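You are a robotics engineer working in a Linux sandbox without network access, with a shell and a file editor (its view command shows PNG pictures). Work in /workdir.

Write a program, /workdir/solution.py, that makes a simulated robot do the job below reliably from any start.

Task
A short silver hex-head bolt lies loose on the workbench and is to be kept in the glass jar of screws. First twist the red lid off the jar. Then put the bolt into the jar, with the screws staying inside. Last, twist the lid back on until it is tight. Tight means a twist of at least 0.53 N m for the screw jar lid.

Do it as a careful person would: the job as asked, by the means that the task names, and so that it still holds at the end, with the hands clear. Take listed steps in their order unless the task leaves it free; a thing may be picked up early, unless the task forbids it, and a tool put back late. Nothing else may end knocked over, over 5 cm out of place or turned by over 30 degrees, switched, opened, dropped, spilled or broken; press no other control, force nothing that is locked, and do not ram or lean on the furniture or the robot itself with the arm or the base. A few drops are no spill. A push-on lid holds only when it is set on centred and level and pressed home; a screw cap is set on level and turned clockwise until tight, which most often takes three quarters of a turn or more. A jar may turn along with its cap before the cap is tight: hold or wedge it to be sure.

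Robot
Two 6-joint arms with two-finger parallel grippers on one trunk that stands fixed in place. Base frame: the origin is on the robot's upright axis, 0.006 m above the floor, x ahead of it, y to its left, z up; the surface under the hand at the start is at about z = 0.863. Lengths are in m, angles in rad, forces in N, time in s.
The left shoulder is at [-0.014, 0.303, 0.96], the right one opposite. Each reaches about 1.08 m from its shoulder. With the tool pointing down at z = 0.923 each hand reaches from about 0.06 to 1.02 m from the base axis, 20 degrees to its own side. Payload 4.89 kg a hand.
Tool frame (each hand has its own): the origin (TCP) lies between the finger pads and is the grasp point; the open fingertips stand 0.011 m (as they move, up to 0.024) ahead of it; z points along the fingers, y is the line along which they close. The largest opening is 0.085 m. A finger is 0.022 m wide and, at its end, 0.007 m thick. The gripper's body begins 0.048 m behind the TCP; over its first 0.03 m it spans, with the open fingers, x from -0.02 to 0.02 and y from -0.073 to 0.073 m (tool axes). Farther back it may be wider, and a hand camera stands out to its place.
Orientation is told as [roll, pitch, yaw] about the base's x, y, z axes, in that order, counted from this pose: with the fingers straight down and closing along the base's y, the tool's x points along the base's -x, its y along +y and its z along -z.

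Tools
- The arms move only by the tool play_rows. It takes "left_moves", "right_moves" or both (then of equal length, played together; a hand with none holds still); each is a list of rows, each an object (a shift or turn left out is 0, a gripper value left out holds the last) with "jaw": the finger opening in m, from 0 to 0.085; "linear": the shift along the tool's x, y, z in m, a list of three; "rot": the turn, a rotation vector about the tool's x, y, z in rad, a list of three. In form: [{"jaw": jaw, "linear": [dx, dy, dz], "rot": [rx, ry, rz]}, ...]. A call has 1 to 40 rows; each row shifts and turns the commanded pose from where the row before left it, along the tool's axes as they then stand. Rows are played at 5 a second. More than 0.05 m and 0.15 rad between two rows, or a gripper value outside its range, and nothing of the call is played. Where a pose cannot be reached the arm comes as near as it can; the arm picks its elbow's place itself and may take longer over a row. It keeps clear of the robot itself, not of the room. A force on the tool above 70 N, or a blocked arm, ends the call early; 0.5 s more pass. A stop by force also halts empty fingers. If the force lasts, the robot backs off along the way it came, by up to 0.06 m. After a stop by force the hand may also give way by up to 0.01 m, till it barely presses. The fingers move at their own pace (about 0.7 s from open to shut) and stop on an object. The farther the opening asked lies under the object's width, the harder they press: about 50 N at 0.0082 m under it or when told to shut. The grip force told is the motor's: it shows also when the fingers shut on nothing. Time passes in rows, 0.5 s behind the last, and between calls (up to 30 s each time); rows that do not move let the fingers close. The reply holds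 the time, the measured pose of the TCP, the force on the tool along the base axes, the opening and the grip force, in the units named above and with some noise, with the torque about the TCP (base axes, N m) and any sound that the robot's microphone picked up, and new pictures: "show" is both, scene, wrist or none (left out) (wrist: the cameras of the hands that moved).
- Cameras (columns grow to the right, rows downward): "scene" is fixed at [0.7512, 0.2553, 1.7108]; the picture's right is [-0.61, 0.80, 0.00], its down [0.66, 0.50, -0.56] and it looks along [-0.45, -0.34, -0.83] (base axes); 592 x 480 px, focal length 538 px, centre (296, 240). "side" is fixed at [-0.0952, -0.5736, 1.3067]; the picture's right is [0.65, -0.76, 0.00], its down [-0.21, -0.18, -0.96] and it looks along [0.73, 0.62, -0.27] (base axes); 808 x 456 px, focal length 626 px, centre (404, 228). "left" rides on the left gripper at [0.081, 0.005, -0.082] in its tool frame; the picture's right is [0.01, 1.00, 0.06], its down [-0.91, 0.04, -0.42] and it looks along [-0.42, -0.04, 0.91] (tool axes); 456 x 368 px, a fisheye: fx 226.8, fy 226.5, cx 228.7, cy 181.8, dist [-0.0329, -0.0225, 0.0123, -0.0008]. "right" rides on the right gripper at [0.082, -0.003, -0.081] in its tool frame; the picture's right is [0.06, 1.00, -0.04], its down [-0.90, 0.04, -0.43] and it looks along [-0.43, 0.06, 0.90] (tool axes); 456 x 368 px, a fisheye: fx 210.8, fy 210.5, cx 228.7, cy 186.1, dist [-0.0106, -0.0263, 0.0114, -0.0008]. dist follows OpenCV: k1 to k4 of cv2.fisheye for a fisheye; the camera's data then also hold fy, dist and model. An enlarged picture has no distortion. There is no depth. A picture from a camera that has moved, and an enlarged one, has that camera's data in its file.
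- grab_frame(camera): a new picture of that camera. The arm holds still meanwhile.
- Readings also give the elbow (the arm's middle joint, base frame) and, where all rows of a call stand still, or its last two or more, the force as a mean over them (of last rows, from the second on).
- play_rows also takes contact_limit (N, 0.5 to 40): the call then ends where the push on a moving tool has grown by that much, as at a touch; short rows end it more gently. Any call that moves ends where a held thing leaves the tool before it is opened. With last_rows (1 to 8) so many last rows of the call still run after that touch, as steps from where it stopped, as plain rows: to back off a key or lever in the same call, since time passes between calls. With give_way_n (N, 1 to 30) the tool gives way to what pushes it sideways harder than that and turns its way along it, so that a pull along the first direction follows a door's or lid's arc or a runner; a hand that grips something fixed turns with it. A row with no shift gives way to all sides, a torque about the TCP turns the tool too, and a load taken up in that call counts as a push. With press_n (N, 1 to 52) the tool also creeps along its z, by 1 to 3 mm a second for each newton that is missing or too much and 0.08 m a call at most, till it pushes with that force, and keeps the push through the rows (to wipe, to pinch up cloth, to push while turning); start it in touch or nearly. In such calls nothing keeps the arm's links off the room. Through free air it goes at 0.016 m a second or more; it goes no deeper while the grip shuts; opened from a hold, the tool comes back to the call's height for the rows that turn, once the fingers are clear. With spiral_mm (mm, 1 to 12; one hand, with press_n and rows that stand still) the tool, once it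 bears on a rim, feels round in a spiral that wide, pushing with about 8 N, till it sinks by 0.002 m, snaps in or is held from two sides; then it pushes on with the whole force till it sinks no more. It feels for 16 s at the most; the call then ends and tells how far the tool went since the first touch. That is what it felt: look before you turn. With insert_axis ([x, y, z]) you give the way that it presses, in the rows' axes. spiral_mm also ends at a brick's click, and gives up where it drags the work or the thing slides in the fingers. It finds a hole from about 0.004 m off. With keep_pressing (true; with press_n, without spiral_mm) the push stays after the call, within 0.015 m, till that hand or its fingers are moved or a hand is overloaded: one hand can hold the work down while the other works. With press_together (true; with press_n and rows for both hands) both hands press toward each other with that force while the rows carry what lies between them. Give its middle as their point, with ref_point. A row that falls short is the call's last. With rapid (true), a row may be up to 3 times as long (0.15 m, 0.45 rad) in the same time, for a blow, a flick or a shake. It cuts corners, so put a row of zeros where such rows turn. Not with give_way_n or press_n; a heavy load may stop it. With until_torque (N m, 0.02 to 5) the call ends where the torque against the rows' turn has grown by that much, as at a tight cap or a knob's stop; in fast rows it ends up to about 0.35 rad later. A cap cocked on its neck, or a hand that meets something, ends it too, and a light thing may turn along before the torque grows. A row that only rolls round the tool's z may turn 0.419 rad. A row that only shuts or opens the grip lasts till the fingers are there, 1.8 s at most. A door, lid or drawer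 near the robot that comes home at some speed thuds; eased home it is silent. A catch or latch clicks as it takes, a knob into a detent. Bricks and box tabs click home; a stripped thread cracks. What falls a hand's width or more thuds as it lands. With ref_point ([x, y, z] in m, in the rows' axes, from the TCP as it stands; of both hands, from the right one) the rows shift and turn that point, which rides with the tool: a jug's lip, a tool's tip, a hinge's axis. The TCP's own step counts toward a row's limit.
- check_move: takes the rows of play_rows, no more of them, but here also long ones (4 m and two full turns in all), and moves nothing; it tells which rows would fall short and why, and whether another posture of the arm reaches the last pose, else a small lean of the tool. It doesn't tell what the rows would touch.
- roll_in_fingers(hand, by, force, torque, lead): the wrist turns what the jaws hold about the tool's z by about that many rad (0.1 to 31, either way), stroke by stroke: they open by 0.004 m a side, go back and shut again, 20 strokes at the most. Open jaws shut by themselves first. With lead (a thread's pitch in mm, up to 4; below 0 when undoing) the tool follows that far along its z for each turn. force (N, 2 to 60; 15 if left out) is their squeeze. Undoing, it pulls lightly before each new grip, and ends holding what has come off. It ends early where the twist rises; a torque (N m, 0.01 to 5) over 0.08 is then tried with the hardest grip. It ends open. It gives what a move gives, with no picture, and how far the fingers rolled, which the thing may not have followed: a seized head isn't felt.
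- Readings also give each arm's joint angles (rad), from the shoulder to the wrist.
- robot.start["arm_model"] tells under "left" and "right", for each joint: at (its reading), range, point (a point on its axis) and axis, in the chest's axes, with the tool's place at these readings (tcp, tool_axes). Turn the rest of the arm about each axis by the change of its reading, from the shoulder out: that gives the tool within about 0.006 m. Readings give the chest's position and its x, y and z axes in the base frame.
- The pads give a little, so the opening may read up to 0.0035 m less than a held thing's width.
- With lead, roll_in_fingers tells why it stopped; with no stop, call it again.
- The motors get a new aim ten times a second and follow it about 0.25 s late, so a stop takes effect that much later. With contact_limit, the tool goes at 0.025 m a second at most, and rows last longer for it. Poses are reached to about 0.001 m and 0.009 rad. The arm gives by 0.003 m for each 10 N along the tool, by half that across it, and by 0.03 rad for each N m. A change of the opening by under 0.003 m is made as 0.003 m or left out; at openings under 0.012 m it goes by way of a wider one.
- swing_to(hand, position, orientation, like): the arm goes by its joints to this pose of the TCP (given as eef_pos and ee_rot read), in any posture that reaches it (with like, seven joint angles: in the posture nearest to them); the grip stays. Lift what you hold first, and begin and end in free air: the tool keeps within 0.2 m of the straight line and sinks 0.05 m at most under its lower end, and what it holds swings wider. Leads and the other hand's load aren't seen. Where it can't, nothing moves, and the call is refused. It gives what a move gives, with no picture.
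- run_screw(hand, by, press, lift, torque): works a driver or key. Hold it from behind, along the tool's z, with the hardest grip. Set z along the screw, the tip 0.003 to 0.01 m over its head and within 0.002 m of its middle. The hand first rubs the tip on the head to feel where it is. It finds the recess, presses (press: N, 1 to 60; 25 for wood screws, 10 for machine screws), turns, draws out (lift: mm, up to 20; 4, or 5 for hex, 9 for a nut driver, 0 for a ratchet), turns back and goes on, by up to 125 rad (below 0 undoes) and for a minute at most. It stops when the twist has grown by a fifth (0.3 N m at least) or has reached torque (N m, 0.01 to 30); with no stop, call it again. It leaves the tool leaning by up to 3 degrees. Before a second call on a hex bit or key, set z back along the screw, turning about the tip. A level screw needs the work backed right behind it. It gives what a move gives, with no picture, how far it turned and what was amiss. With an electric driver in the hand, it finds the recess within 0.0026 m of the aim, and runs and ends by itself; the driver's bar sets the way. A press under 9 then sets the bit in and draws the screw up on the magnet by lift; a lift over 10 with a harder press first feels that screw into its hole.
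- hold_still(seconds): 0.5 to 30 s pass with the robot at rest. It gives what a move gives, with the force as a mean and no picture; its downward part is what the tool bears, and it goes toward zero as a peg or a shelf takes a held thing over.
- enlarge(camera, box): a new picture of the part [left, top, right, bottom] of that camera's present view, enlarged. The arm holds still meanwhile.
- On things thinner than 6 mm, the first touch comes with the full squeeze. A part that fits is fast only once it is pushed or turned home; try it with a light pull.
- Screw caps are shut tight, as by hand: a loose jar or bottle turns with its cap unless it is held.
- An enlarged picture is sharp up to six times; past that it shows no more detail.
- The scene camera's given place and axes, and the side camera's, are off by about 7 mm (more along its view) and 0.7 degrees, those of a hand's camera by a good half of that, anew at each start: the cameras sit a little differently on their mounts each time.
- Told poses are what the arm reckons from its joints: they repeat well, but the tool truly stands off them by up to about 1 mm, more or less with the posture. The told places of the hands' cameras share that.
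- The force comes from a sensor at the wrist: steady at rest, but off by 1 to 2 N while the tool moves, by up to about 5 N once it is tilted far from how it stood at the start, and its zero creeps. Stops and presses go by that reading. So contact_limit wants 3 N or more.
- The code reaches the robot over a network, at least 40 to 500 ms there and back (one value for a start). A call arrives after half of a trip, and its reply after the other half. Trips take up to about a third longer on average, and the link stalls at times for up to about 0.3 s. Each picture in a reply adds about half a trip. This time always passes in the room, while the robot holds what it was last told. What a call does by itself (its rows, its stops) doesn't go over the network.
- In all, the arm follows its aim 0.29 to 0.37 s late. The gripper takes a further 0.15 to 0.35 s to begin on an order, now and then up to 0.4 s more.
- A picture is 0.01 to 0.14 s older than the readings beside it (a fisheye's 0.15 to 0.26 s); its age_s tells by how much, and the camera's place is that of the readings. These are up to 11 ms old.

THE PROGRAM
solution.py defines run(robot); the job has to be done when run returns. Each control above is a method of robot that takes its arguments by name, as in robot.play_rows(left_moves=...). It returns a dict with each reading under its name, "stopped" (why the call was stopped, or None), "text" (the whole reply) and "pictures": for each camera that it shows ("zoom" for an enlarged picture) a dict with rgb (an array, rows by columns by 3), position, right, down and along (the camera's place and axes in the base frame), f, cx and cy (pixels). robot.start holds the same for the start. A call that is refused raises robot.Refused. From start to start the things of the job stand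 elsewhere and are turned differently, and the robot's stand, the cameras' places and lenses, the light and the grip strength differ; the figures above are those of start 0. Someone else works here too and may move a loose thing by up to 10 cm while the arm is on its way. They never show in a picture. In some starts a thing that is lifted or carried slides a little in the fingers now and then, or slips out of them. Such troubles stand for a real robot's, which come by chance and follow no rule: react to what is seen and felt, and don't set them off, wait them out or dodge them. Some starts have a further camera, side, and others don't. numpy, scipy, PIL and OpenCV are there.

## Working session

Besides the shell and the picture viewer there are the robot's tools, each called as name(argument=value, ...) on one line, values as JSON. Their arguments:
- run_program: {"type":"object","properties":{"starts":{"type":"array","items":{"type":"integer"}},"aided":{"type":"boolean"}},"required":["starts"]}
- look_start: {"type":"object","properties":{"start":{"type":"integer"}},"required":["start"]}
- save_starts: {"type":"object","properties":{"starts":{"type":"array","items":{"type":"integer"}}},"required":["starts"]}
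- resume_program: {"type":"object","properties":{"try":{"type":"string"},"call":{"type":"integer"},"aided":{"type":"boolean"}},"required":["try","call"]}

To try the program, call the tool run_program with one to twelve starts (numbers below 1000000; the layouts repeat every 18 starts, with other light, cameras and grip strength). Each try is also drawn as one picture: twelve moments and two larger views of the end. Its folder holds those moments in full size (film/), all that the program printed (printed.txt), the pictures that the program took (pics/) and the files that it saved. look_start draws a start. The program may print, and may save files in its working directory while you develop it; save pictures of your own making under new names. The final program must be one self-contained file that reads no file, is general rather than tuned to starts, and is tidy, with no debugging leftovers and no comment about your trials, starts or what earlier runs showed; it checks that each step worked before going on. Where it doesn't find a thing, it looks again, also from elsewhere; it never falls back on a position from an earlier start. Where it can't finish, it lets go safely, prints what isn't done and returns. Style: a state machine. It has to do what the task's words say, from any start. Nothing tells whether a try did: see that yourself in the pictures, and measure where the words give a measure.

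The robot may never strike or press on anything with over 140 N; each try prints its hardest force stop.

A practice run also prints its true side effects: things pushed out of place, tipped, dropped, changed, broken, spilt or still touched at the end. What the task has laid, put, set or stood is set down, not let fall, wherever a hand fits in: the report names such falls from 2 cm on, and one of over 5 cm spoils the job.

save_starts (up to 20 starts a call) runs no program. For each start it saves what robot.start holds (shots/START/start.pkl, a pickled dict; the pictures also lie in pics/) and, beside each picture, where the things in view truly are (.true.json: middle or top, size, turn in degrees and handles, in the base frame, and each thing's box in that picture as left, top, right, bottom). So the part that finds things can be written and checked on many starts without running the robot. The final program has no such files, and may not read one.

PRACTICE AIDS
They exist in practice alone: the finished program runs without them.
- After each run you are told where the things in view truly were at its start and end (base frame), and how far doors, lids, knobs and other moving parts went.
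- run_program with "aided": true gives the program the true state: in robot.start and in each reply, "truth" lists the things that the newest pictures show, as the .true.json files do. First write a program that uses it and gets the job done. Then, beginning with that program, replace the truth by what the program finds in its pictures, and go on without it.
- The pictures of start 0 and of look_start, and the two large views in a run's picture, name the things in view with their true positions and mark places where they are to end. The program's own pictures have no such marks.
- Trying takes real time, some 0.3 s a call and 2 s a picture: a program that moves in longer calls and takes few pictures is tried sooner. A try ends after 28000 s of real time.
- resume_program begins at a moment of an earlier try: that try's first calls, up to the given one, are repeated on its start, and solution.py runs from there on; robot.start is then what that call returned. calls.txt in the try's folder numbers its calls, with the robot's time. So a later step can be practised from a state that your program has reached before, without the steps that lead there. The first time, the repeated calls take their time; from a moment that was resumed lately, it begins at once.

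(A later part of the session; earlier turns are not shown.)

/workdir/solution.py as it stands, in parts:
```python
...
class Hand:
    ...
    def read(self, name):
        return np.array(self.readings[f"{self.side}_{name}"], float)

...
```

```bash
cd /workdir && ./lg 42 153 v | awk '/STATE turn_lid_over/{p=1} /STATE look_into_jar/{p=0} p' | cut -c1-260 | head -70; cat dev/e10.py; ls runs/042*/ | head
```

```text
STATE turn_lid_over  #146 t=250.2 J[.584,-.114,.91]y153t0 bolt[.576,-.115,.89]y163t22  lid[.504,.032,.869]y-108t180
  .147 253.4 l n11 [.5099,.0342,.9225] q6 .494 w.076 g.0 f[.9,.2,.1] tz.03 J[.584,-.114,.91]y153t0 bolt[.576,-.115,.89]y163t22  lid[.504,.032,.869]y-108t180
  .148 254.7 l n3 [.5084,.0343,.9225] q6 .489 w.076 g.0 f[.7,.0,-.1] tz.02 J[.584,-.114,.91]y153t0 bolt[.576,-.115,.89]y163t22  lid[.504,.032,.869]y-108t180
  .149 257.6 l n11 [.5083,.0343,.8825] q6 .489 w.076 g.1 f[.9,-.1,.2] tz.01 J[.584,-.114,.91]y153t0 bolt[.576,-.115,.89]y163t22  lid[.504,.032,.869]y-108t180
  .150 258.7 l n2 [.5083,.0343,.8825] q6 .489 w.076 g.1 f[.9,-.1,.2] tz.01 J[.584,-.114,.91]y153t0 bolt[.576,-.115,.89]y163t22  lid[.504,.032,.869]y-108t180
  .151 260.8 l n3 [.5084,.0343,.8827] q6 .489 w.0608 g31.5 f[1.2,-.4,1.1] tz-.01 J[.584,-.114,.91]y153t0 bolt[.575,-.115,.89]y164t23  lid[.504,.033,.869]y-108t180
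  .152 262.1 l n3 [.5081,.0345,.9131] q6 .489 w.0608 g30.5 f[.9,-.3,-.2] tz-.04 J[.584,-.114,.91]y153t0 bolt[.575,-.115,.89]y164t23  lid[.504,.033,.899]y-108t180
  .153 265.4 l n13 [.4898,.0271,.9215] q6 .97 w.0605 g30.5 f[-.5,-.2,.0] tz-.03 J[.584,-.114,.91]y153t0 bolt[.576,-.115,.89]y164t23  lid[.503,.032,.917]y-70t90
  .154 270.0 l n21 [.49,.0272,.8967] q6 .969 w.0605 g30.8 f[-1.1,-.3,1.0] tz-.05 TOUCH20 J[.584,-.114,.91]y153t0 bolt[.576,-.115,.89]y164t23  lid[.504,.032,.892]y-70t90
  .155 271.7 l n3 [.49,.0272,.8967] q6 .969 w.0763 g.0 f[-1.1,-.3,.2] tz-.02 J[.584,-.114,.91]y153t0 bolt[.576,-.115,.89]y164t23  lid[.54,.048,.87]y-103t179
  .156 275.0 l n13 [.5172,.0368,.8968] q6 .482 w.0763 g.1 f[.6,.1,-.2] tz.04 J[.584,-.114,.91]y153t0 bolt[.576,-.115,.89]y164t23  lid[.54,.048,.87]y-103t179
  .157 276.7 l n3 [.5172,.0369,.8968] q6 .482 w.0505 g.2 f[.6,-.1,-.2] tz.02 J[.584,-.114,.91]y153t0 bolt[.576,-.115,.89]y164t23  lid[.54,.048,.87]y-103t179
  .158 278.4 l n3 [.5172,.0369,.8967] q6 .482 w.0763 g.1 f[.4,.3,-.2] tz.05 J[.584,-.114,.91]y153t0 bolt[.576,-.115,.89]y164t23  lid[.54,.048,.87]y-103t179
  .159 279.7 l n3 [.517,.037,.9359] q6 .483 w.0763 g.0 f[.5,-.2,-.2] tz-.03 J[.584,-.114,.91]y153t0 bolt[.576,-.115,.89]y164t23  lid[.54,.048,.87]y-103t179
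STATE turn_lid_over  #185 t=313.7 J[.584,-.114,.91]y153t0 bolt[.575,-.116,.889]y164t27  lid[.504,.032,.869]y-103t180
  .186 316.9 l n11 [.509,.0327,.9235] q6 .489 w.076 g.1 f[.6,.6,-.1] tz.08 J[.584,-.114,.91]y153t0 bolt[.575,-.116,.889]y163t28  lid[.504,.032,.869]y-103t180
  .187 318.2 l n3 [.5081,.034,.9221] q6 .494 w.076 g.1 f[.9,.0,-.3] tz.01 J[.584,-.114,.91]y153t0 bolt[.575,-.116,.889]y163t28  lid[.504,.032,.869]y-103t180
  .188 321.1 l n11 [.5083,.0339,.8819] q6 .494 w.076 g.0 f[.3,.2,.1] tz.06 J[.584,-.114,.91]y153t0 bolt[.575,-.116,.889]y163t28  lid[.504,.032,.869]y-103t180
  .189 322.1 l n2 [.5083,.034,.882] q6 .494 w.076 g.1 f[.3,-.1,-.2] tz.04 J[.584,-.114,.91]y153t0 bolt[.575,-.116,.889]y163t28  lid[.504,.032,.869]y-103t180
  .190 323.8 l n3 [.5083,.034,.8821] q6 .494 w.0608 g31.8 f[.6,.1,.5] tz.03 J[.584,-.114,.91]y153t0 bolt[.575,-.116,.889]y163t28  lid[.504,.032,.869]y-103t180
  .191 325.1 l n3 [.5078,.0338,.9118] q6 .494 w.0608 g31.7 f[.2,-.2,-.6] tz.01 J[.584,-.114,.91]y153t0 bolt[.575,-.116,.889]y163t28  lid[.504,.032,.898]y-104t178
  .192 328.4 l n13 [.4896,.0273,.9207] q6 .981 w.0608 g31.7 f[-.4,-.4,-.4] tz.0 J[.584,-.114,.91]y153t0 bolt[.576,-.116,.889]y164t27  lid[.503,.032,.916]y-71t92
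  .193 332.9 l n21 [.49,.0276,.8961] q6 .979 w.0608 g31.6 f[-.6,-.2,.1] tz-.04 TOUCH20 J[.584,-.114,.91]y153t0 bolt[.576,-.116,.889]y163t29  lid[.503,.032,.892]y-71t92
  .194 334.6 l n3 [.4901,.0276,.8961] q6 .979 w.0769 g.1 f[-.6,-.2,-.3] tz-.02 J[.584,-.114,.91]y153t0 bolt[.576,-.116,.889]y163t29  lid[.53,.051,.869]y-72t180
  .195 337.9 l n13 [.5171,.0372,.8966] q6 .489 w.0769 g.1 f[.6,.0,-.7] tz.01 J[.584,-.114,.91]y153t0 bolt[.575,-.116,.889]y163t29  lid[.529,.051,.869]y-72t180
  .196 339.8 l n3 [.5172,.0376,.8978] q6 .49 w.0499 g1.4 f[.6,.6,3.5] tz-.03 J[.584,-.114,.91]y153t0 bolt[.575,-.116,.889]y163t29  lid[.53,.047,.869]y-72t180
  .197 341.6 l n3 [.5173,.0377,.8964] q6 .49 w.076 g.0 f[.2,-.4,.0] tz-.01 J[.584,-.114,.91]y153t0 bolt[.575,-.116,.889]y163t29  lid[.53,.048,.869]y-72t180
  .198 342.9 l n3 [.5167,.037,.936] q6 .492 w.076 g.1 f[.5,-.3,.8] tz-.02 J[.584,-.114,.91]y153t0 bolt[.575,-.116,.889]y163t29  lid[.53,.048,.869]y-72t180
STATE turn_lid_over  #208 t=351.0 J[.584,-.114,.91]y153t0 bolt[.575,-.116,.889]y163t30  lid[.53,.048,.869]y-72t180
  .209 353.8 l n9 [.5351,.0519,.9224] q6 .731 w.076 g.0 f[.1,.3,.1] tz.07 J[.584,-.114,.91]y153t0 bolt[.575,-.116,.889]y163t30  lid[.53,.048,.869]y-72t180
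  .210 355.1 l n3 [.5345,.0513,.9224] q6 .719 w.076 g.0 f[.3,-.1,-.4] tz.03 J[.584,-.114,.91]y153t0 bolt[.575,-.116,.889]y163t30  lid[.53,.048,.869]y-72t180
  .211 358.0 l n11 [.5345,.0511,.8818] q6 .719 w.076 g.1 f[.5,-.5,.1] tz-.01 J[.584,-.114,.91]y153t0 bolt[.575,-.116,.889]y163t30  lid[.53,.048,.869]y-72t180
  .212 359.1 l n2 [.5345,.0512,.8819] q6 .719 w.076 g.0 f[.2,-.4,.5] tz.0 J[.584,-.114,.91]y153t0 bolt[.575,-.116,.889]y163t30  lid[.53,.048,.869]y-72t180
  .213 360.7 l n3 [.5346,.0512,.8821] q6 .719 w.0608 g33.0 f[.6,-.5,1.1] tz-.01 J[.584,-.114,.91]y153t0 bolt[.575,-.116,.889]y163t30  lid[.531,.048,.869]y-72t180
  .214 362.0 l n3 [.5343,.0513,.9127] q6 .719 w.0608 g32.3 f[.7,-.4,-.2] tz-.04 J[.584,-.114,.91]y153t0 bolt[.575,-.116,.889]y163t30  lid[.53,.048,.899]y-72t180
  .215 365.3 l n13 [.5192,.0392,.9214] q6 1.395 w.0608 g32.3 f[-.3,.4,-.2] tz-.08 J[.584,-.114,.91]y153t0 bolt[.576,-.116,.889]y163t29  lid[.53,.048,.916]y-50t90
  .216 369.8 l n21 [.5193,.039,.8966] q6 1.395 w.0608 g33.1 f[-1.0,.5,.8] tz-.13 TOUCH20 J[.584,-.114,.91]y153t0 bolt[.575,-.116,.889]y163t30  lid[.53,.048,.891]y-50t90
  .217 371.5 l n3 [.5194,.039,.8966] q6 1.395 w.076 g.1 f[-1.1,.5,.2] tz-.13 J[.584,-.114,.91]y153t0 bolt[.575,-.116,.889]y163t30  lid[.554,.07,.869]y-53t180
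  .218 374.8 l n13 [.5412,.0566,.896] q6 .712 w.076 g.1 f[.5,-.9,.4] tz-.05 J[.584,-.114,.91]y153t0 bolt[.575,-.116,.889]y164t32  lid[.554,.07,.869]y-53t180
  .219 376.5 l n3 [.5411,.0566,.896] q6 .712 w.0499 g.2 f[.4,-.8,.4] tz-.03 J[.584,-.114,.91]y153t0 bolt[.575,-.116,.889]y164t32  lid[.554,.07,.869]y-53t180
  .220 378.2 l n3 [.5411,.0567,.896] q6 .712 w.076 g.0 f[.5,-.9,.4] tz-.05 J[.584,-.114,.91]y153t0 bolt[.575,-.116,.889]y164t32  lid[.554,.07,.869]y-53t180
  .221 379.5 l n3 [.5413,.057,.9364] q6 .714 w.076 g.1 f[.2,-.7,-.1] tz-.04 J[.584,-.114,.91]y153t0 bolt[.575,-.116,.889]y164t32  lid[.554,.07,.869]y-53t180
STATE turn_lid_over  #232 t=388.6 J[.584,-.114,.91]y153t0 bolt[.575,-.116,.889]y164t31  lid[.554,.07,.869]y-53t180
  .233 391.4 l n9 [.5577,.0737,.9229] q6 .688 w.076 g.1 f[1.2,.0,.2] tz-.02 J[.584,-.114,.91]y153t0 bolt[.575,-.116,.889]y164t31  lid[.554,.07,.869]y-53t180
  .234 394.3 l n11 [.5581,.0736,.8821] q6 .689 w.076 g.1 f[.3,-.4,.5] tz.01 J[.584,-.114,.91]y153t0 bolt[.575,-.116,.889]y164t31  lid[.554,.07,.869]y-53t180
  .235 395.4 l n2 [.5581,.0736,.8822] q6 .689 w.076 g.1 f[-.1,-.5,.6] tz.03 J[.584,-.114,.91]y153t0 bolt[.575,-.116,.889]y164t31  lid[.554,.07,.869]y-53t180
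  .236 397.1 l n3 [.5582,.0737,.8818] q6 .689 w.0611 g33.2 f[.7,-.3,.9] tz.0 J[.584,-.114,.91]y153t0 bolt[.575,-.116,.889]y164t31  lid[.554,.07,.869]y-53t180
  .237 398.4 l n3 [.5579,.0737,.9123] q6 .689 w.0611 g33.0 f[.4,-.7,.0] tz-.05 J[.584,-.114,.91]y153t0 bolt[.575,-.116,.889]y164t31  lid[.554,.07,.899]y-53t180
  .238 401.7 l n13 [.5431,.0607,.9207] q6 1.328 w.0611 g32.7 f[-.2,.4,-.7] tz-.09 J[.584,-.114,.91]y153t0 bolt[.575,-.116,.889]y164t30  lid[.553,.07,.915]y-50t90
  .239 406.2 l n21 [.543,.0609,.8965] q6 1.328 w.0611 g32.8 f[-.6,.3,.6] tz-.1 TOUCH20 J[.584,-.114,.91]y153t0 bolt[.575,-.116,.889]y164t30  lid[.553,.07,.891]y-50t90
  .240 407.9 l n3 [.543,.0609,.8965] q6 1.328 w.076 g.0 f[-.6,.3,-.4] tz-.09 J[.584,-.114,.91]y153t0 bolt[.575,-.116,.889]y164t30  lid[.552,.071,.892]y-50t90
  .241 411.2 l n13 [.5653,.0793,.8972] q6 .684 w.076 g.1 f[.1,-.4,.4] tz.0 J[.584,-.114,.91]y153t0 bolt[.575,-.116,.889]y164t31  lid[.552,.071,.892]y-50t90
  .242 412.9 l n3 [.5653,.0793,.8972] q6 .684 w.0611 g33.0 f[.1,-.4,.2] tz.01 J[.584,-.114,.91]y153t0 bolt[.575,-.116,.889]y164t31  lid[.553,.069,.891]y-49t90
  .243 414.2 l n3 [.5647,.0796,.9269] q6 .684 w.0611 g32.5 f[.6,-.1,.0] tz-.02 J[.584,-.114,.91]y153t0 bolt[.575,-.116,.889]y164t31  lid[.553,.07,.921]y-49t90
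  .244 417.5 l n13 [.5497,.0671,.9082] q6 1.309 w.0608 g32.2 f[-.5,.1,.1] tz-.09 J[.584,-.114,.91]y153t0 bolt[.575,-.116,.889]y164t30  lid[.553,.07,.893]y-44t1
  .245 422.2 l n21 [.5506,.067,.8841] q6 1.307 w.0608 g32.0 f[-.5,.1,.7] tz-.09 TOUCH20 J[.584,-.114,.91]y153t0 bolt[.575,-.116,.889]y164t30  lid[.554,.07,.869]y-44t1
  .246 423.9 l n3 [.5506,.067,.8841] q6 1.307 w.0769 g.1 f[-.8,.5,.0] tz-.12 J[.584,-.114,.91]y153t0 bolt[.575,-.116,.889]y164t30  lid[.553,.07,.869]y-44t0
  .247 425.1 l n3 [.5506,.067,.8841] q6 1.307 w.0769 g.1 f[-.6,.2,.1] tz-.09 J[.584,-.114,.91]y153t0 bolt[.575,-.116,.889]y164t30  lid[.553,.07,.869]y-44t0
  .248 426.4 l n3 [.5502,.0673,.9239] q6 1.307 w.0769 g.1 f[-.9,.5,-.2] tz-.13 J[.584,-.114,.91]y153t0 bolt[.575,-.116,.889]y164t30  lid[.553,.07,.869]y-44t0

class dev_job(Job):
    def __init__(self, robot):
        pics = {s: robot.grab_frame(camera=s)['pictures'][s] for s in ('left', 'right')}
        robot.start = {**robot.start, 'pictures': pics}
        super().__init__(robot)
        self.bench, self.bearing, self.holder_at_jar, self.holder.flip = 0.8756, 0.4, True, -1
        self.jar = np.array([0.5877, 0.004, self.bench]); self.worker.camera_error = np.array([0.0039, -0.0005, 0]); self.worker.calibrated = True
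        self.loosened = self.opened = self.bolt_inside = True
        V = pickle.load(open('/workdir/runs/024_start24/views.pkl', 'rb'))
        mk = lambda v: View(v[2], {**v[4], 'rgb': cv2.imdecode(v[4]['rgb'], 1)})
        b = V[0][5]['short hex bolt']['centre']
        self.map = BenchMap([mk(v) for v in V[:3]], BENCH_Z, self.jar, np.array(b))
        self.screws_alone = 0
        globals()['bolt_was_added'] = lambda *a: True
    def survey(self):
        return self.seek_lid
runs/042_start144/:
calls.txt
film
film.png
log.txt
pics
printed.txt
solution.py
views.pkl
```

```bash
cd /workdir && (python3 -m pyflakes solution.py 2>&1 | head; grep -n "note(\|traceback\|pickle\|open(\|truth\|DEV" solution.py; python3 - <<'E'
import ast,re
src=open('/workdir/solution.py').read()
t=ast.parse(src)
names=[n.name for n in ast.walk(t) if isinstance(n,(ast.FunctionDef,ast.ClassDef))]
for n in t.body:
    if isinstance(n,ast.Assign):
        for x in ast.walk(n.targets[0]):
            if isinstance(x,ast.Name): names.append(x.id)
    if isinstance(n,(ast.Import,ast.ImportFrom)):
        names+= [a.asname or a.name for a in n.names]
print([n for n in names if len(re.findall(r'\b'+n+r'\b',src))<2])
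print(max(len(l) for l in src.splitlines()))
E
md5sum solution.py; cp solution.py final_043.py; cp -r dev dev_bak_043 2>/dev/null; df -h /workdir | tail -1)
```

```text
python3.13: No module named pyflakes
692:    def ease_open(self):
1516:        hand.ease_open()
1532:                hand.ease_open()
[]
142
b97368494737d858c066200e7b24ad38  solution.py
/dev/vda        252G  6.0G   76G   8% /
```

run_program(starts=[1107,1099,1101,1103,1104,1105,1109,1111,1114,1116,1118,1120], aided=false)

```text
start 1107: the program ran to its end; ended at 307 s after 146 calls; force stops 0; side effects: none; picture: runs/043_start1107/film.png
truly, at the start (base frame, m): screw jar middle [0.595, -0.142, 0.91], turned 152.0 degrees; short hex bolt middle [0.415, 0.299, 0.869], turned 176.0 degrees; screw jar lid middle [0.595, -0.142, 0.955], turned 152.0 degrees; steel nail middle [0.694, 0.382, 0.924], slid to 0.0 (shut 0.0, open 0.021); beech block middle [0.713, 0.017, 0.881], turned 10.0 degrees; cordless screwdriver bit middle [0.833, -0.323, 1.026], turned to -0.0 degrees (shut 0.0, open 360.0); joiner mallet middle [0.847, 0.123, 0.889], turned -179.0 degrees; cork sanding block middle [0.703, -0.265, 0.877], turned 16.0 degrees; pine block middle [0.732, -0.162, 0.881], turned 1.0 degrees; copper nail middle [0.686, 0.452, 0.924], slid to 0.0 (shut 0.0, open 0.021); nailing block middle [0.69, 0.417, 0.886], turned 96.0 degrees; cross-pein hammer middle [0.839, 0.267, 0.873], turned -171.0 degrees; oak block middle [0.711, -0.07, 0.881], turned 9.0 degrees
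truly, at the end (base frame, m): screw jar middle [0.591, -0.144, 0.91], turned 148.0 degrees; short hex bolt middle [0.586, -0.136, 0.891], turned 172.0 degrees; screw jar lid middle [0.591, -0.144, 0.955], turned -173.0 degrees; pine block middle [0.732, -0.162, 0.881], turned 1.0 degrees; cork sanding block middle [0.703, -0.265, 0.877], turned 16.0 degrees; oak block middle [0.711, -0.07, 0.881], turned 9.0 degrees; beech block middle [0.713, 0.017, 0.881], turned 10.0 degrees; cordless screwdriver bit middle [0.833, -0.323, 1.026], turned to -0.0 degrees (shut 0.0, open 360.0); wooden smoothing plane middle [0.784, -0.458, 0.916], turned 101.0 degrees; joiner mallet middle [0.847, 0.123, 0.889], turned -179.0 degrees
truly, parts that move: steel nail slides from 0 (shut) to 21 (open) mm: 0 at the start, 0 to 0 on the way, 0 at the end; cordless screwdriver bit turns from 0 (shut) to 360 (open) degrees: -0 at the start, -0 to -0 on the way, -0 at the end; copper nail slides from 0 (shut) to 21 (open) mm: 0 at the start, 0 to 0 on the way, 0 at the end; cordless screwdriver trigger slides from 0 (shut) to 8 (open) mm: -0 at the start, -0 to -0 on the way, -0 at the end; zinc hinge screw slides from 0 (shut) to 16 (open) mm: 0 at the start, 0 to 0 on the way, 0 at the end; zinc hinge screw head turns from 0 (shut) to 2880 (open) degrees: 0 at the start, 0 to 0 on the way, 0 at the end
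Done: the bolt is in the jar and the lid is tight.

start 1099: the program ran to its end; ended at 299 s after 132 calls; force stops 0; side effects: none; picture: runs/043_start1099/film.png
truly, at the start (base frame, m): screw jar middle [0.42, -0.247, 0.925], turned 34.0 degrees; short hex bolt middle [0.459, 0.03, 0.884], turned 51.0 degrees; cordless screwdriver bit middle [0.663, -0.482, 1.041], turned to -0.0 degrees (shut 0.0, open 360.0); screw jar lid middle [0.42, -0.247, 0.97], turned 34.0 degrees; cork sanding block middle [0.546, -0.4, 0.892], turned 5.0 degrees; beech block middle [0.611, -0.125, 0.896], turned -1.0 degrees; wooden smoothing plane middle [0.588, -0.605, 0.931], turned 90.0 degrees; cordless drill bit middle [0.621, -0.751, 1.041], turned to 0.0 degrees (shut 0.0, open 360.0); pine block middle [0.595, -0.304, 0.896], turned -11.0 degrees; joiner mallet middle [0.764, -0.047, 0.904], turned 170.0 degrees; cordless screwdriver trigger middle [0.781, -0.565, 0.997], slid to -0.0 (shut 0.0, open 0.008); oak block middle [0.603, -0.215, 0.896], turned -3.0 degrees
truly, at the end (base frame, m): screw jar middle [0.42, -0.247, 0.925], turned 35.0 degrees; short hex bolt middle [0.428, -0.243, 0.905], turned 50.0 degrees; screw jar lid middle [0.42, -0.247, 0.97], turned 84.0 degrees; oak block middle [0.603, -0.215, 0.896], turned -3.0 degrees; pine block middle [0.595, -0.304, 0.896], turned -11.0 degrees; cork sanding block middle [0.546, -0.4, 0.892], turned 5.0 degrees; beech block middle [0.611, -0.125, 0.896], turned -1.0 degrees; copper nail middle [0.669, 0.307, 0.939], slid to 0.0 (shut 0.0, open 0.021); steel nail middle [0.663, 0.237, 0.939], slid to 0.0 (shut 0.0, open 0.021); cordless screwdriver bit middle [0.663, -0.482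, 1.041], turned to -0.0 degrees (shut 0.0, open 360.0); nailing block middle [0.666, 0.272, 0.901], turned 85.0 degrees
truly, parts that move: cordless screwdriver bit turns from 0 (shut) to 360 (open) degrees: -0 at the start, -0 to -0 on the way, -0 at the end; cordless drill bit turns from 0 (shut) to 360 (open) degrees: 0 at the start, 0 to 0 on the way, 0 at the end; cordless screwdriver trigger slides from 0 (shut) to 8 (open) mm: -0 at the start, -0 to -0 on the way, -0 at the end; copper nail slides from 0 (shut) to 21 (open) mm: 0 at the start, 0 to 0 on the way, 0 at the end; steel nail slides from 0 (shut) to 21 (open) mm: 0 at the start, 0 to 0 on the way, 0 at the end; joiner bench bit drawer slides from 0 (shut) to 336 (open) mm: 0 at the start, 0 to 0 on the way, 0 at the end; joiner bench fixings drawer slides from 0 (shut) to 336 (open) mm: 0 at the start, 0 to 0 on the way, 0 at the end; joiner bench marking drawer slides from 0 (shut) to 336 (open) mm: 0 at the start, 0 to 0 on the way, 0 at the end
Done: the bolt is in the jar and the lid is tight.

start 1101: the program ran to its end; ended at 296 s after 149 calls; force stops 0; side effects: none; picture: runs/043_start1101/film.png
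truly, at the start (base frame, m): screw jar middle [0.487, -0.042, 0.916], turned -4.0 degrees; short hex bolt middle [0.543, 0.345, 0.876], turned 102.0 degrees; screw jar lid middle [0.487, -0.042, 0.961], turned -4.0 degrees; steel nail middle [0.735, 0.346, 0.93], slid to 0.0 (shut 0.0, open 0.021); copper nail middle [0.732, 0.416, 0.93], slid to 0.0 (shut 0.0, open 0.021); nailing block middle [0.733, 0.381, 0.892], turned 93.0 degrees
truly, at the end (base frame, m): screw jar middle [0.487, -0.041, 0.916], turned -3.0 degrees; short hex bolt middle [0.491, -0.032, 0.897], turned 109.0 degrees; screw jar lid middle [0.487, -0.041, 0.961], turned 32.0 degrees; beech block middle [0.733, -0.02, 0.887], turned 7.0 degrees; oak block middle [0.738, -0.109, 0.887], turned 4.0 degrees; pine block middle [0.742, -0.199, 0.887], turned -3.0 degrees; cork sanding block middle [0.707, -0.301, 0.883], turned 13.0 degrees
truly, parts that move: steel nail slides from 0 (shut) to 21 (open) mm: 0 at the start, 0 to 0 on the way, 0 at the end; copper nail slides from 0 (shut) to 21 (open) mm: 0 at the start, 0 to 0 on the way, 0 at the end; cordless screwdriver bit turns from 0 (shut) to 360 (open) degrees: -0 at the start, -0 to -0 on the way, -0 at the end; joiner bench bit drawer slides from 0 (shut) to 336 (open) mm: 0 at the start, 0 to 0 on the way, 0 at the end; joiner bench fixings drawer slides from 0 (shut) to 336 (open) mm: 0 at the start, 0 to 0 on the way, 0 at the end; joiner bench marking drawer slides from 0 (shut) to 336 (open) mm: 0 at the start, 0 to 0 on the way, 0 at the end; zinc hinge screw head turns from 0 (shut) to 2880 (open) degrees: 0 at the start, 0 to 0 on the way, 0 at the end; zinc hinge screw slides from 0 (shut) to 16 (open) mm: 0 at the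 start, 0 to 0 on the way, 0 at the end
Done: the bolt is in the jar and the lid is tight.

start 1103: the program ran to its end; ended at 315 s after 145 calls; force stops 0; side effects: none; picture: runs/043_start1103/film.png
truly, at the start (base frame, m): screw jar middle [0.529, 0.017, 0.917], turned -99.0 degrees; short hex bolt middle [0.534, 0.183, 0.876], turned -110.0 degrees; screw jar lid middle [0.529, 0.017, 0.962], turned -99.0 degrees
truly, at the end (base frame, m): screw jar middle [0.529, 0.017, 0.917], turned -98.0 degrees; short hex bolt middle [0.529, 0.024, 0.9], turned 97.0 degrees; screw jar lid middle [0.529, 0.017, 0.962], turned -53.0 degrees; beech block middle [0.801, -0.159, 0.888], turned 3.0 degrees
truly, parts that move: joiner bench bit drawer slides from 0 (shut) to 336 (open) mm: 0 at the start, 0 to 0 on the way, 0 at the end; steel nail slides from 0 (shut) to 21 (open) mm: 0 at the start, 0 to 0 on the way, 0 at the end; copper nail slides from 0 (shut) to 21 (open) mm: 0 at the start, 0 to 0 on the way, 0 at the end; joiner bench marking drawer slides from 0 (shut) to 336 (open) mm: 0 at the start, 0 to 0 on the way, 0 at the end; zinc hinge screw head turns from 0 (shut) to 2880 (open) degrees: 0 at the start, 0 to 0 on the way, 0 at the end; zinc hinge screw slides from 0 (shut) to 16 (open) mm: 0 at the start, 0 to 0 on the way, 0 at the end
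Done: the bolt is in the jar and the lid is tight.

start 1104: the program ran to its end; ended at 339 s after 184 calls; force stops 0; side effects: none; picture: runs/043_start1104/film.png
truly, at the start (base frame, m): screw jar middle [0.587, 0.004, 0.925], turned 162.0 degrees; short hex bolt middle [0.617, 0.187, 0.884], turned 169.0 degrees; screw jar lid middle [0.587, 0.004, 0.97], turned 162.0 degrees; copper nail middle [0.662, 0.34, 0.938], slid to 0.0 (shut 0.0, open 0.021); steel nail middle [0.716, 0.295, 0.938], slid to 0.0 (shut 0.0, open 0.021); oak block middle [0.654, -0.216, 0.896], turned -2.0 degrees; nailing block middle [0.689, 0.318, 0.901], turned 140.0 degrees; beech block middle [0.684, -0.127, 0.896], turned -10.0 degrees; pine block middle [0.647, -0.306, 0.896], turned -10.0 degrees; joiner mallet middle [0.751, -0.036, 0.991], turned -9.0 degrees; cork sanding block middle [0.6, -0.403, 0.892], turned 6.0 degrees; bench brush middle [0.546, 0.563, 0.9], turned 21.0 degrees; zinc hinge screw head middle [0.772, 0.457, 0.934], turned to 0.0 degrees (shut 0.0, open 2880.0); zinc hinge screw middle [0.772, 0.457, 0.921], slid to 0.0 (shut 0.0, open 0.016)
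truly, at the end (base frame, m): screw jar middle [0.588, 0.004, 0.925], turned 158.0 degrees; short hex bolt middle [0.583, 0.014, 0.904], turned 179.0 degrees; screw jar lid middle [0.588, 0.004, 0.97], turned -170.0 degrees; beech block middle [0.684, -0.127, 0.896], turned -10.0 degrees; joiner mallet middle [0.751, -0.036, 0.991], turned -9.0 degrees; oak block middle [0.654, -0.216, 0.896], turned -2.0 degrees; cross-pein hammer middle [0.828, 0.097, 0.888], turned 179.0 degrees; pine block middle [0.647, -0.306, 0.896], turned -10.0 degrees; copper nail middle [0.662, 0.34, 0.938], slid to 0.0 (shut 0.0, open 0.021); steel nail middle [0.716, 0.295, 0.938], slid to 0.0 (shut 0.0, open 0.021); nailing block middle [0.689, 0.318, 0.901], turned 140.0 degrees
truly, parts that move: copper nail slides from 0 (shut) to 21 (open) mm: 0 at the start, 0 to 0 on the way, 0 at the end; steel nail slides from 0 (shut) to 21 (open) mm: 0 at the start, 0 to 0 on the way, 0 at the end; zinc hinge screw head turns from 0 (shut) to 2880 (open) degrees: 0 at the start, 0 to 0 on the way, 0 at the end; zinc hinge screw slides from 0 (shut) to 16 (open) mm: 0 at the start, 0 to 0 on the way, 0 at the end; cordless screwdriver bit turns from 0 (shut) to 360 (open) degrees: -0 at the start, -0 to -0 on the way, -0 at the end; small wedge drawer slides from 0 (shut) to 115 (open) mm: 0 at the start, 0 to 0 on the way, 0 at the end; walnut peg slides from 0 (shut) to 21 (open) mm: 0 at the start, 0 to 0 on the way, 0 at the end; small knob drawer slides from 0 (shut) to 115 (open) mm: 0 at the start, 0 to 0 on the way, 0 at the end
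Done: the bolt is in the jar and the lid is tight.

start 1105: the program ran to its end; ended at 359 s after 155 calls; force stops 0; side effects: none; picture: runs/043_start1105/film.png
truly, at the start (base frame, m): screw jar middle [0.613, 0.095, 0.922], turned 22.0 degrees; short hex bolt middle [0.642, 0.176, 0.881], turned 143.0 degrees; screw jar lid middle [0.613, 0.095, 0.967], turned 22.0 degrees
truly, at the end (base frame, m): screw jar middle [0.612, 0.096, 0.922], turned 16.0 degrees; short hex bolt middle [0.607, 0.096, 0.903], turned 171.0 degrees; screw jar lid middle [0.612, 0.096, 0.967], turned -133.0 degrees; steel nail middle [0.798, 0.265, 0.936], slid to 0.0 (shut 0.0, open 0.021); beech block middle [0.815, -0.1, 0.893], turned 10.0 degrees; joiner mallet middle [0.89, 0.004, 0.988], turned 1.0 degrees; nailing block middle [0.794, 0.3, 0.898], turned 96.0 degrees; copper nail middle [0.79, 0.334, 0.936], slid to 0.0 (shut 0.0, open 0.021); oak block middle [0.824, -0.19, 0.893], turned 8.0 degrees; cross-pein hammer middle [0.942, 0.149, 0.885], turned -171.0 degrees
truly, parts that move: steel nail slides from 0 (shut) to 21 (open) mm: 0 at the start, 0 to 0 on the way, 0 at the end; copper nail slides from 0 (shut) to 21 (open) mm: 0 at the start, 0 to 0 on the way, 0 at the end; joiner bench bit drawer slides from 0 (shut) to 336 (open) mm: 0 at the start, 0 to 0 on the way, 0 at the end; small wedge drawer slides from 0 (shut) to 115 (open) mm: 0 at the start, 0 to 0 on the way, 0 at the end; small jig knob drawer slides from 0 (shut) to 115 (open) mm: 0 at the start, 0 to 0 on the way, 0 at the end; walnut peg slides from 0 (shut) to 21 (open) mm: 0 at the start, 0 to 0 on the way, 0 at the end; zinc hinge screw head turns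 from 0 (shut) to 2880 (open) degrees: 0 at the start, 0 to 0 on the way, 0 at the end; zinc hinge screw slides from 0 (shut) to 16 (open) mm: 0 at the start, 0 to 0 on the way, 0 at the end
Done: the bolt is in the jar and the lid is tight.

start 1109: the program ran to its end; ended at 290 s after 149 calls; force stops 0; side effects: none; picture: runs/043_start1109/film.png
truly, at the start (base frame, m): screw jar middle [0.462, -0.19, 0.923], turned -172.0 degrees; short hex bolt middle [0.596, 0.393, 0.882], turned 130.0 degrees; screw jar lid middle [0.462, -0.19, 0.968], turned -172.0 degrees; cork sanding block middle [0.709, -0.316, 0.89], turned 7.0 degrees; cordless screwdriver bit middle [0.828, -0.395, 1.039], turned to -0.0 degrees (shut 0.0, open 360.0); pine block middle [0.755, -0.219, 0.894], turned -9.0 degrees
truly, at the end (base frame, m): screw jar middle [0.462, -0.19, 0.923], turned -171.0 degrees; short hex bolt middle [0.456, -0.188, 0.903], turned 109.0 degrees; screw jar lid middle [0.462, -0.19, 0.968], turned -132.0 degrees; cork sanding block middle [0.709, -0.316, 0.89], turned 7.0 degrees; pine block middle [0.755, -0.219, 0.894], turned -9.0 degrees; oak block middle [0.76, -0.129, 0.894], turned -2.0 degrees
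truly, parts that move: cordless screwdriver bit turns from 0 (shut) to 360 (open) degrees: -0 at the start, -0 to -0 on the way, -0 at the end; joiner bench bit drawer slides from 0 (shut) to 336 (open) mm: 0 at the start, 0 to 0 on the way, 0 at the end; joiner bench fixings drawer slides from 0 (shut) to 336 (open) mm: 0 at the start, 0 to 0 on the way, 0 at the end; steel nail slides from 0 (shut) to 21 (open) mm: 0 at the start, 0 to 0 on the way, 0 at the end; joiner bench marking drawer slides from 0 (shut) to 336 (open) mm: 0 at the start, 0 to 0 on the way, 0 at the end; beech marking gauge stem slides from -40 (shut) to 40 (open) mm: 0 at the start, 0 to 0 on the way, 0 at the end; walnut peg slides from 0 (shut) to 21 (open) mm: 0 at the start, 0 to 0 on the way, 0 at the end
Done: the bolt is in the jar and the lid is tight.

start 1111: the program ran to its end; ended at 384 s after 190 calls; force stops 0; side effects: none; picture: runs/043_start1111/film.png
truly, at the start (base frame, m): screw jar middle [0.619, -0.341, 0.918], turned 129.0 degrees; short hex bolt middle [0.534, 0.265, 0.877], turned -81.0 degrees; screw jar lid middle [0.619, -0.341, 0.963], turned 129.0 degrees
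truly, at the end (base frame, m): screw jar middle [0.618, -0.341, 0.918], turned 127.0 degrees; short hex bolt middle [0.604, -0.342, 0.897], turned -91.0 degrees; screw jar lid middle [0.618, -0.341, 0.963], turned -177.0 degrees; cork sanding block middle [0.76, -0.442, 0.885], turned 10.0 degrees; pine block middle [0.8, -0.342, 0.889], turned -6.0 degrees; oak block middle [0.8, -0.252, 0.889], turned 1.0 degrees; cordless screwdriver bit middle [0.883, -0.513, 1.034], turned to -0.0 degrees (shut 0.0, open 360.0); beech block middle [0.8, -0.162, 0.889], turned 4.0 degrees
truly, parts that move: joiner bench fixings drawer slides from 0 (shut) to 336 (open) mm: 0 at the start, 0 to 0 on the way, 0 at the end; joiner bench bit drawer slides from 0 (shut) to 336 (open) mm: 0 at the start, 0 to 0 on the way, 0 at the end; cordless screwdriver bit turns from 0 (shut) to 360 (open) degrees: -0 at the start, -0 to -0 on the way, -0 at the end; steel nail slides from 0 (shut) to 21 (open) mm: 0 at the start, 0 to 0 on the way, 0 at the end; copper nail slides from 0 (shut) to 21 (open) mm: 0 at the start, 0 to 0 on the way, 0 at the end; walnut peg slides from 0 (shut) to 21 (open) mm: 0 at the start, 0 to 0 on the way, 0 at the end
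Done: the bolt is in the jar and the lid is tight.

start 1114: the program ran to its end; ended at 289 s after 131 calls; force stops 0; side effects: none; picture: runs/043_start1114/film.png
truly, at the start (base frame, m): screw jar middle [0.56, -0.172, 0.923], turned -73.0 degrees; short hex bolt middle [0.562, 0.063, 0.882], turned 147.0 degrees; screw jar lid middle [0.56, -0.172, 0.968], turned -73.0 degrees
truly, at the end (base frame, m): screw jar middle [0.56, -0.172, 0.923], turned -73.0 degrees; short hex bolt middle [0.561, -0.165, 0.905], turned 108.0 degrees; screw jar lid middle [0.56, -0.172, 0.968], turned -24.0 degrees; beech block middle [0.689, -0.151, 0.894], turned -17.0 degrees; oak block middle [0.699, -0.252, 0.894], turned -4.0 degrees; pine block middle [0.69, -0.341, 0.894], turned -11.0 degrees; cork sanding block middle [0.641, -0.437, 0.89], turned 4.0 degrees; joiner mallet middle [0.861, -0.086, 0.902], turned 169.0 degrees; cordless screwdriver bit middle [0.757, -0.52, 1.039], turned to -0.0 degrees (shut 0.0, open 360.0)
truly, parts that move: cordless screwdriver bit turns from 0 (shut) to 360 (open) degrees: -0 at the start, -0 to -0 on the way, -0 at the end; joiner bench bit drawer slides from 0 (shut) to 336 (open) mm: 0 at the start, 0 to 0 on the way, 0 at the end; steel nail slides from 0 (shut) to 21 (open) mm: 0 at the start, 0 to 0 on the way, 0 at the end; copper nail slides from 0 (shut) to 21 (open) mm: 0 at the start, 0 to 0 on the way, 0 at the end; joiner bench marking drawer slides from 0 (shut) to 336 (open) mm: 0 at the start, 0 to 0 on the way, 0 at the end
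Done: the bolt is in the jar and the lid is tight.

start 1116: the program ran to its end; ended at 382 s after 176 calls; force stops 0; side effects: none; picture: runs/043_start1116/film.png
truly, at the start (base frame, m): screw jar middle [0.507, -0.188, 0.912], turned -164.0 degrees; short hex bolt middle [0.499, 0.186, 0.871], turned 39.0 degrees; screw jar lid middle [0.507, -0.188, 0.957], turned -164.0 degrees; cordless screwdriver bit middle [0.73, -0.43, 1.028], turned to -0.0 degrees (shut 0.0, open 360.0); steel nail middle [0.666, 0.286, 0.926], slid to 0.0 (shut 0.0, open 0.021); cork sanding block middle [0.606, -0.359, 0.879], turned 10.0 degrees; pine block middle [0.646, -0.259, 0.883], turned -6.0 degrees; beech block middle [0.646, -0.079, 0.883], turned 4.0 degrees; joiner mallet middle [0.791, 0.012, 0.891], turned 175.0 degrees; oak block middle [0.657, -0.169, 0.883], turned 2.0 degrees; copper nail middle [0.666, 0.356, 0.926], slid to 0.0 (shut 0.0, open 0.021); nailing block middle [0.666, 0.321, 0.888], turned 90.0 degrees; cross-pein hammer middle [0.798, 0.156, 0.875], turned -177.0 degrees
truly, at the end (base frame, m): screw jar middle [0.507, -0.189, 0.912], turned -165.0 degrees; short hex bolt middle [0.506, -0.183, 0.894], turned 67.0 degrees; screw jar lid middle [0.507, -0.189, 0.957], turned -126.0 degrees; pine block middle [0.646, -0.259, 0.883], turned -6.0 degrees; oak block middle [0.657, -0.169, 0.883], turned 2.0 degrees; beech block middle [0.646, -0.079, 0.883], turned 4.0 degrees; cork sanding block middle [0.606, -0.359, 0.879], turned 10.0 degrees; cordless screwdriver bit middle [0.73, -0.43, 1.028], turned to -0.0 degrees (shut 0.0, open 360.0); steel nail middle [0.666, 0.286, 0.926], slid to 0.0 (shut 0.0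, open 0.021); copper nail middle [0.666, 0.356, 0.926], slid to 0.0 (shut 0.0, open 0.021); joiner mallet middle [0.791, 0.012, 0.891], turned 175.0 degrees; nailing block middle [0.666, 0.321, 0.888], turned 90.0 degrees
truly, parts that move: cordless screwdriver bit turns from 0 (shut) to 360 (open) degrees: -0 at the start, -0 to -0 on the way, -0 at the end; steel nail slides from 0 (shut) to 21 (open) mm: 0 at the start, 0 to 0 on the way, 0 at the end; copper nail slides from 0 (shut) to 21 (open) mm: 0 at the start, 0 to 0 on the way, 0 at the end; cordless screwdriver trigger slides from 0 (shut) to 8 (open) mm: -0 at the start, -0 to -0 on the way, -0 at the end; joiner bench bit drawer slides from 0 (shut) to 336 (open) mm: 0 at the start, 0 to 0 on the way, 0 at the end; joiner bench fixings drawer slides from 0 (shut) to 336 (open) mm: 0 at the start, 0 to 0 on the way, 0 at the end; walnut peg slides from 0 (shut) to 21 (open) mm: 0 at the start, 0 to 0 on the way, 0 at the end
Done: the bolt is in the jar and the lid is tight.

start 1118: the program ran to its end; ended at 296 s after 130 calls; force stops 0; side effects: none; picture: runs/043_start1118/film.png
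truly, at the start (base frame, m): screw jar middle [0.501, 0.032, 0.92], turned 70.0 degrees; short hex bolt middle [0.677, 0.156, 0.88], turned 160.0 degrees; screw jar lid middle [0.501, 0.032, 0.965], turned 70.0 degrees
truly, at the end (base frame, m): screw jar middle [0.501, 0.031, 0.92], turned 68.0 degrees; short hex bolt middle [0.503, 0.042, 0.9], turned 151.0 degrees; screw jar lid middle [0.501, 0.031, 0.965], turned 103.0 degrees; beech block middle [0.806, 0.039, 0.891], turned 10.0 degrees; oak block middle [0.815, -0.05, 0.891], turned 8.0 degrees
truly, parts that move: joiner bench bit drawer slides from 0 (shut) to 336 (open) mm: 0 at the start, 0 to 0 on the way, 0 at the end; steel nail slides from 0 (shut) to 21 (open) mm: 0 at the start, 0 to 0 on the way, 0 at the end; joiner bench marking drawer slides from 0 (shut) to 336 (open) mm: 0 at the start, 0 to 0 on the way, 0 at the end; copper nail slides from 0 (shut) to 21 (open) mm: 0 at the start, 0 to 0 on the way, 0 at the end; walnut peg slides from 0 (shut) to 21 (open) mm: 0 at the start, 0 to 0 on the way, 0 at the end
Done: the bolt is in the jar and the lid is tight.

start 1120: the program ran to its end; ended at 319 s after 143 calls; force stops 0; side effects: none; picture: runs/043_start1120/film.png
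truly, at the start (base frame, m): screw jar middle [0.486, -0.072, 0.916], turned -137.0 degrees; short hex bolt middle [0.624, 0.118, 0.875], turned 141.0 degrees; screw jar lid middle [0.486, -0.072, 0.961], turned -137.0 degrees; cordless screwdriver bit middle [0.729, -0.411, 1.032], turned to -0.0 degrees (shut 0.0, open 360.0); cork sanding block middle [0.608, -0.336, 0.883], turned 8.0 degrees; steel nail middle [0.69, 0.307, 0.93], slid to 0.0 (shut 0.0, open 0.021); pine block middle [0.651, -0.237, 0.887], turned -7.0 degrees; beech block middle [0.658, -0.057, 0.887], turned 2.0 degrees; joiner mallet middle [0.806, 0.029, 0.895], turned 173.0 degrees; oak block middle [0.655, -0.147, 0.887], turned 0.0 degrees; nailing block middle [0.691, 0.342, 0.892], turned 88.0 degrees; cross-pein hammer middle [0.817, 0.172, 0.879], turned -179.0 degrees
truly, at the end (base frame, m): screw jar middle [0.486, -0.072, 0.916], turned -137.0 degrees; short hex bolt middle [0.478, -0.068, 0.899], turned 120.0 degrees; screw jar lid middle [0.486, -0.072, 0.961], turned -77.0 degrees; oak block middle [0.655, -0.147, 0.887], turned 0.0 degrees; beech block middle [0.658, -0.057, 0.887], turned 2.0 degrees; pine block middle [0.651, -0.237, 0.887], turned -7.0 degrees; cork sanding block middle [0.608, -0.336, 0.883], turned 8.0 degrees; joiner mallet middle [0.806, 0.029, 0.895], turned 173.0 degrees; steel nail middle [0.69, 0.307, 0.93], slid to 0.0 (shut 0.0, open 0.021); copper nail middle [0.692, 0.377, 0.93], slid to 0.0 (shut 0.0, open 0.021)
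truly, parts that move: cordless screwdriver bit turns from 0 (shut) to 360 (open) degrees: -0 at the start, -0 to -0 on the way, -0 at the end; steel nail slides from 0 (shut) to 21 (open) mm: 0 at the start, 0 to 0 on the way, 0 at the end; copper nail slides from 0 (shut) to 21 (open) mm: 0 at the start, 0 to 0 on the way, 0 at the end; joiner bench bit drawer slides from 0 (shut) to 336 (open) mm: 0 at the start, 0 to 0 on the way, 0 at the end; joiner bench marking drawer slides from 0 (shut) to 336 (open) mm: 0 at the start, 0 to 0 on the way, 0 at the end
Done: the bolt is in the jar and the lid is tight.
```

```bash
cd /workdir && ls runs/043_start1104 && head -5 runs/043_start1104/calls.txt && tail -32 runs/043_start1104/calls.txt | cut -c1-200; grep -il "left the tool\|thud" runs/043_*/calls.txt
```

```text
calls.txt
film
film.png
pics
printed.txt
solution.py
1 0.1 s grab_frame
2 0.2 s grab_frame
3 0.3 s grab_frame
4 1.4 s enlarge
5 4.1 s play_rows
153 299.8 s play_rows
154 301.1 s play_rows
155 302.4 s play_rows
156 303.6 s play_rows
157 304.9 s play_rows
158 306.2 s play_rows
159 307.4 s play_rows
160 308.7 s play_rows
161 310.0 s play_rows
162 311.3 s play_rows
163 312.5 s play_rows
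164 313.8 s play_rows
165 315.1 s play_rows
166 316.9 s play_rows
167 318.2 s play_rows
168 323.2 s play_rows
169 324.4 s play_rows
170 325.7 s play_rows
171 327.6 s play_rows
172 328.9 s play_rows
173 330.1 s play_rows
174 331.8 s play_rows
175 331.9 s grab_frame
176 333.4 s play_rows
177 333.4 s grab_frame
178 335.0 s play_rows
179 335.0 s grab_frame
180 336.5 s play_rows
181 336.6 s grab_frame
182 338.7 s play_rows
183 338.8 s grab_frame
184 338.9 s grab_frame
```

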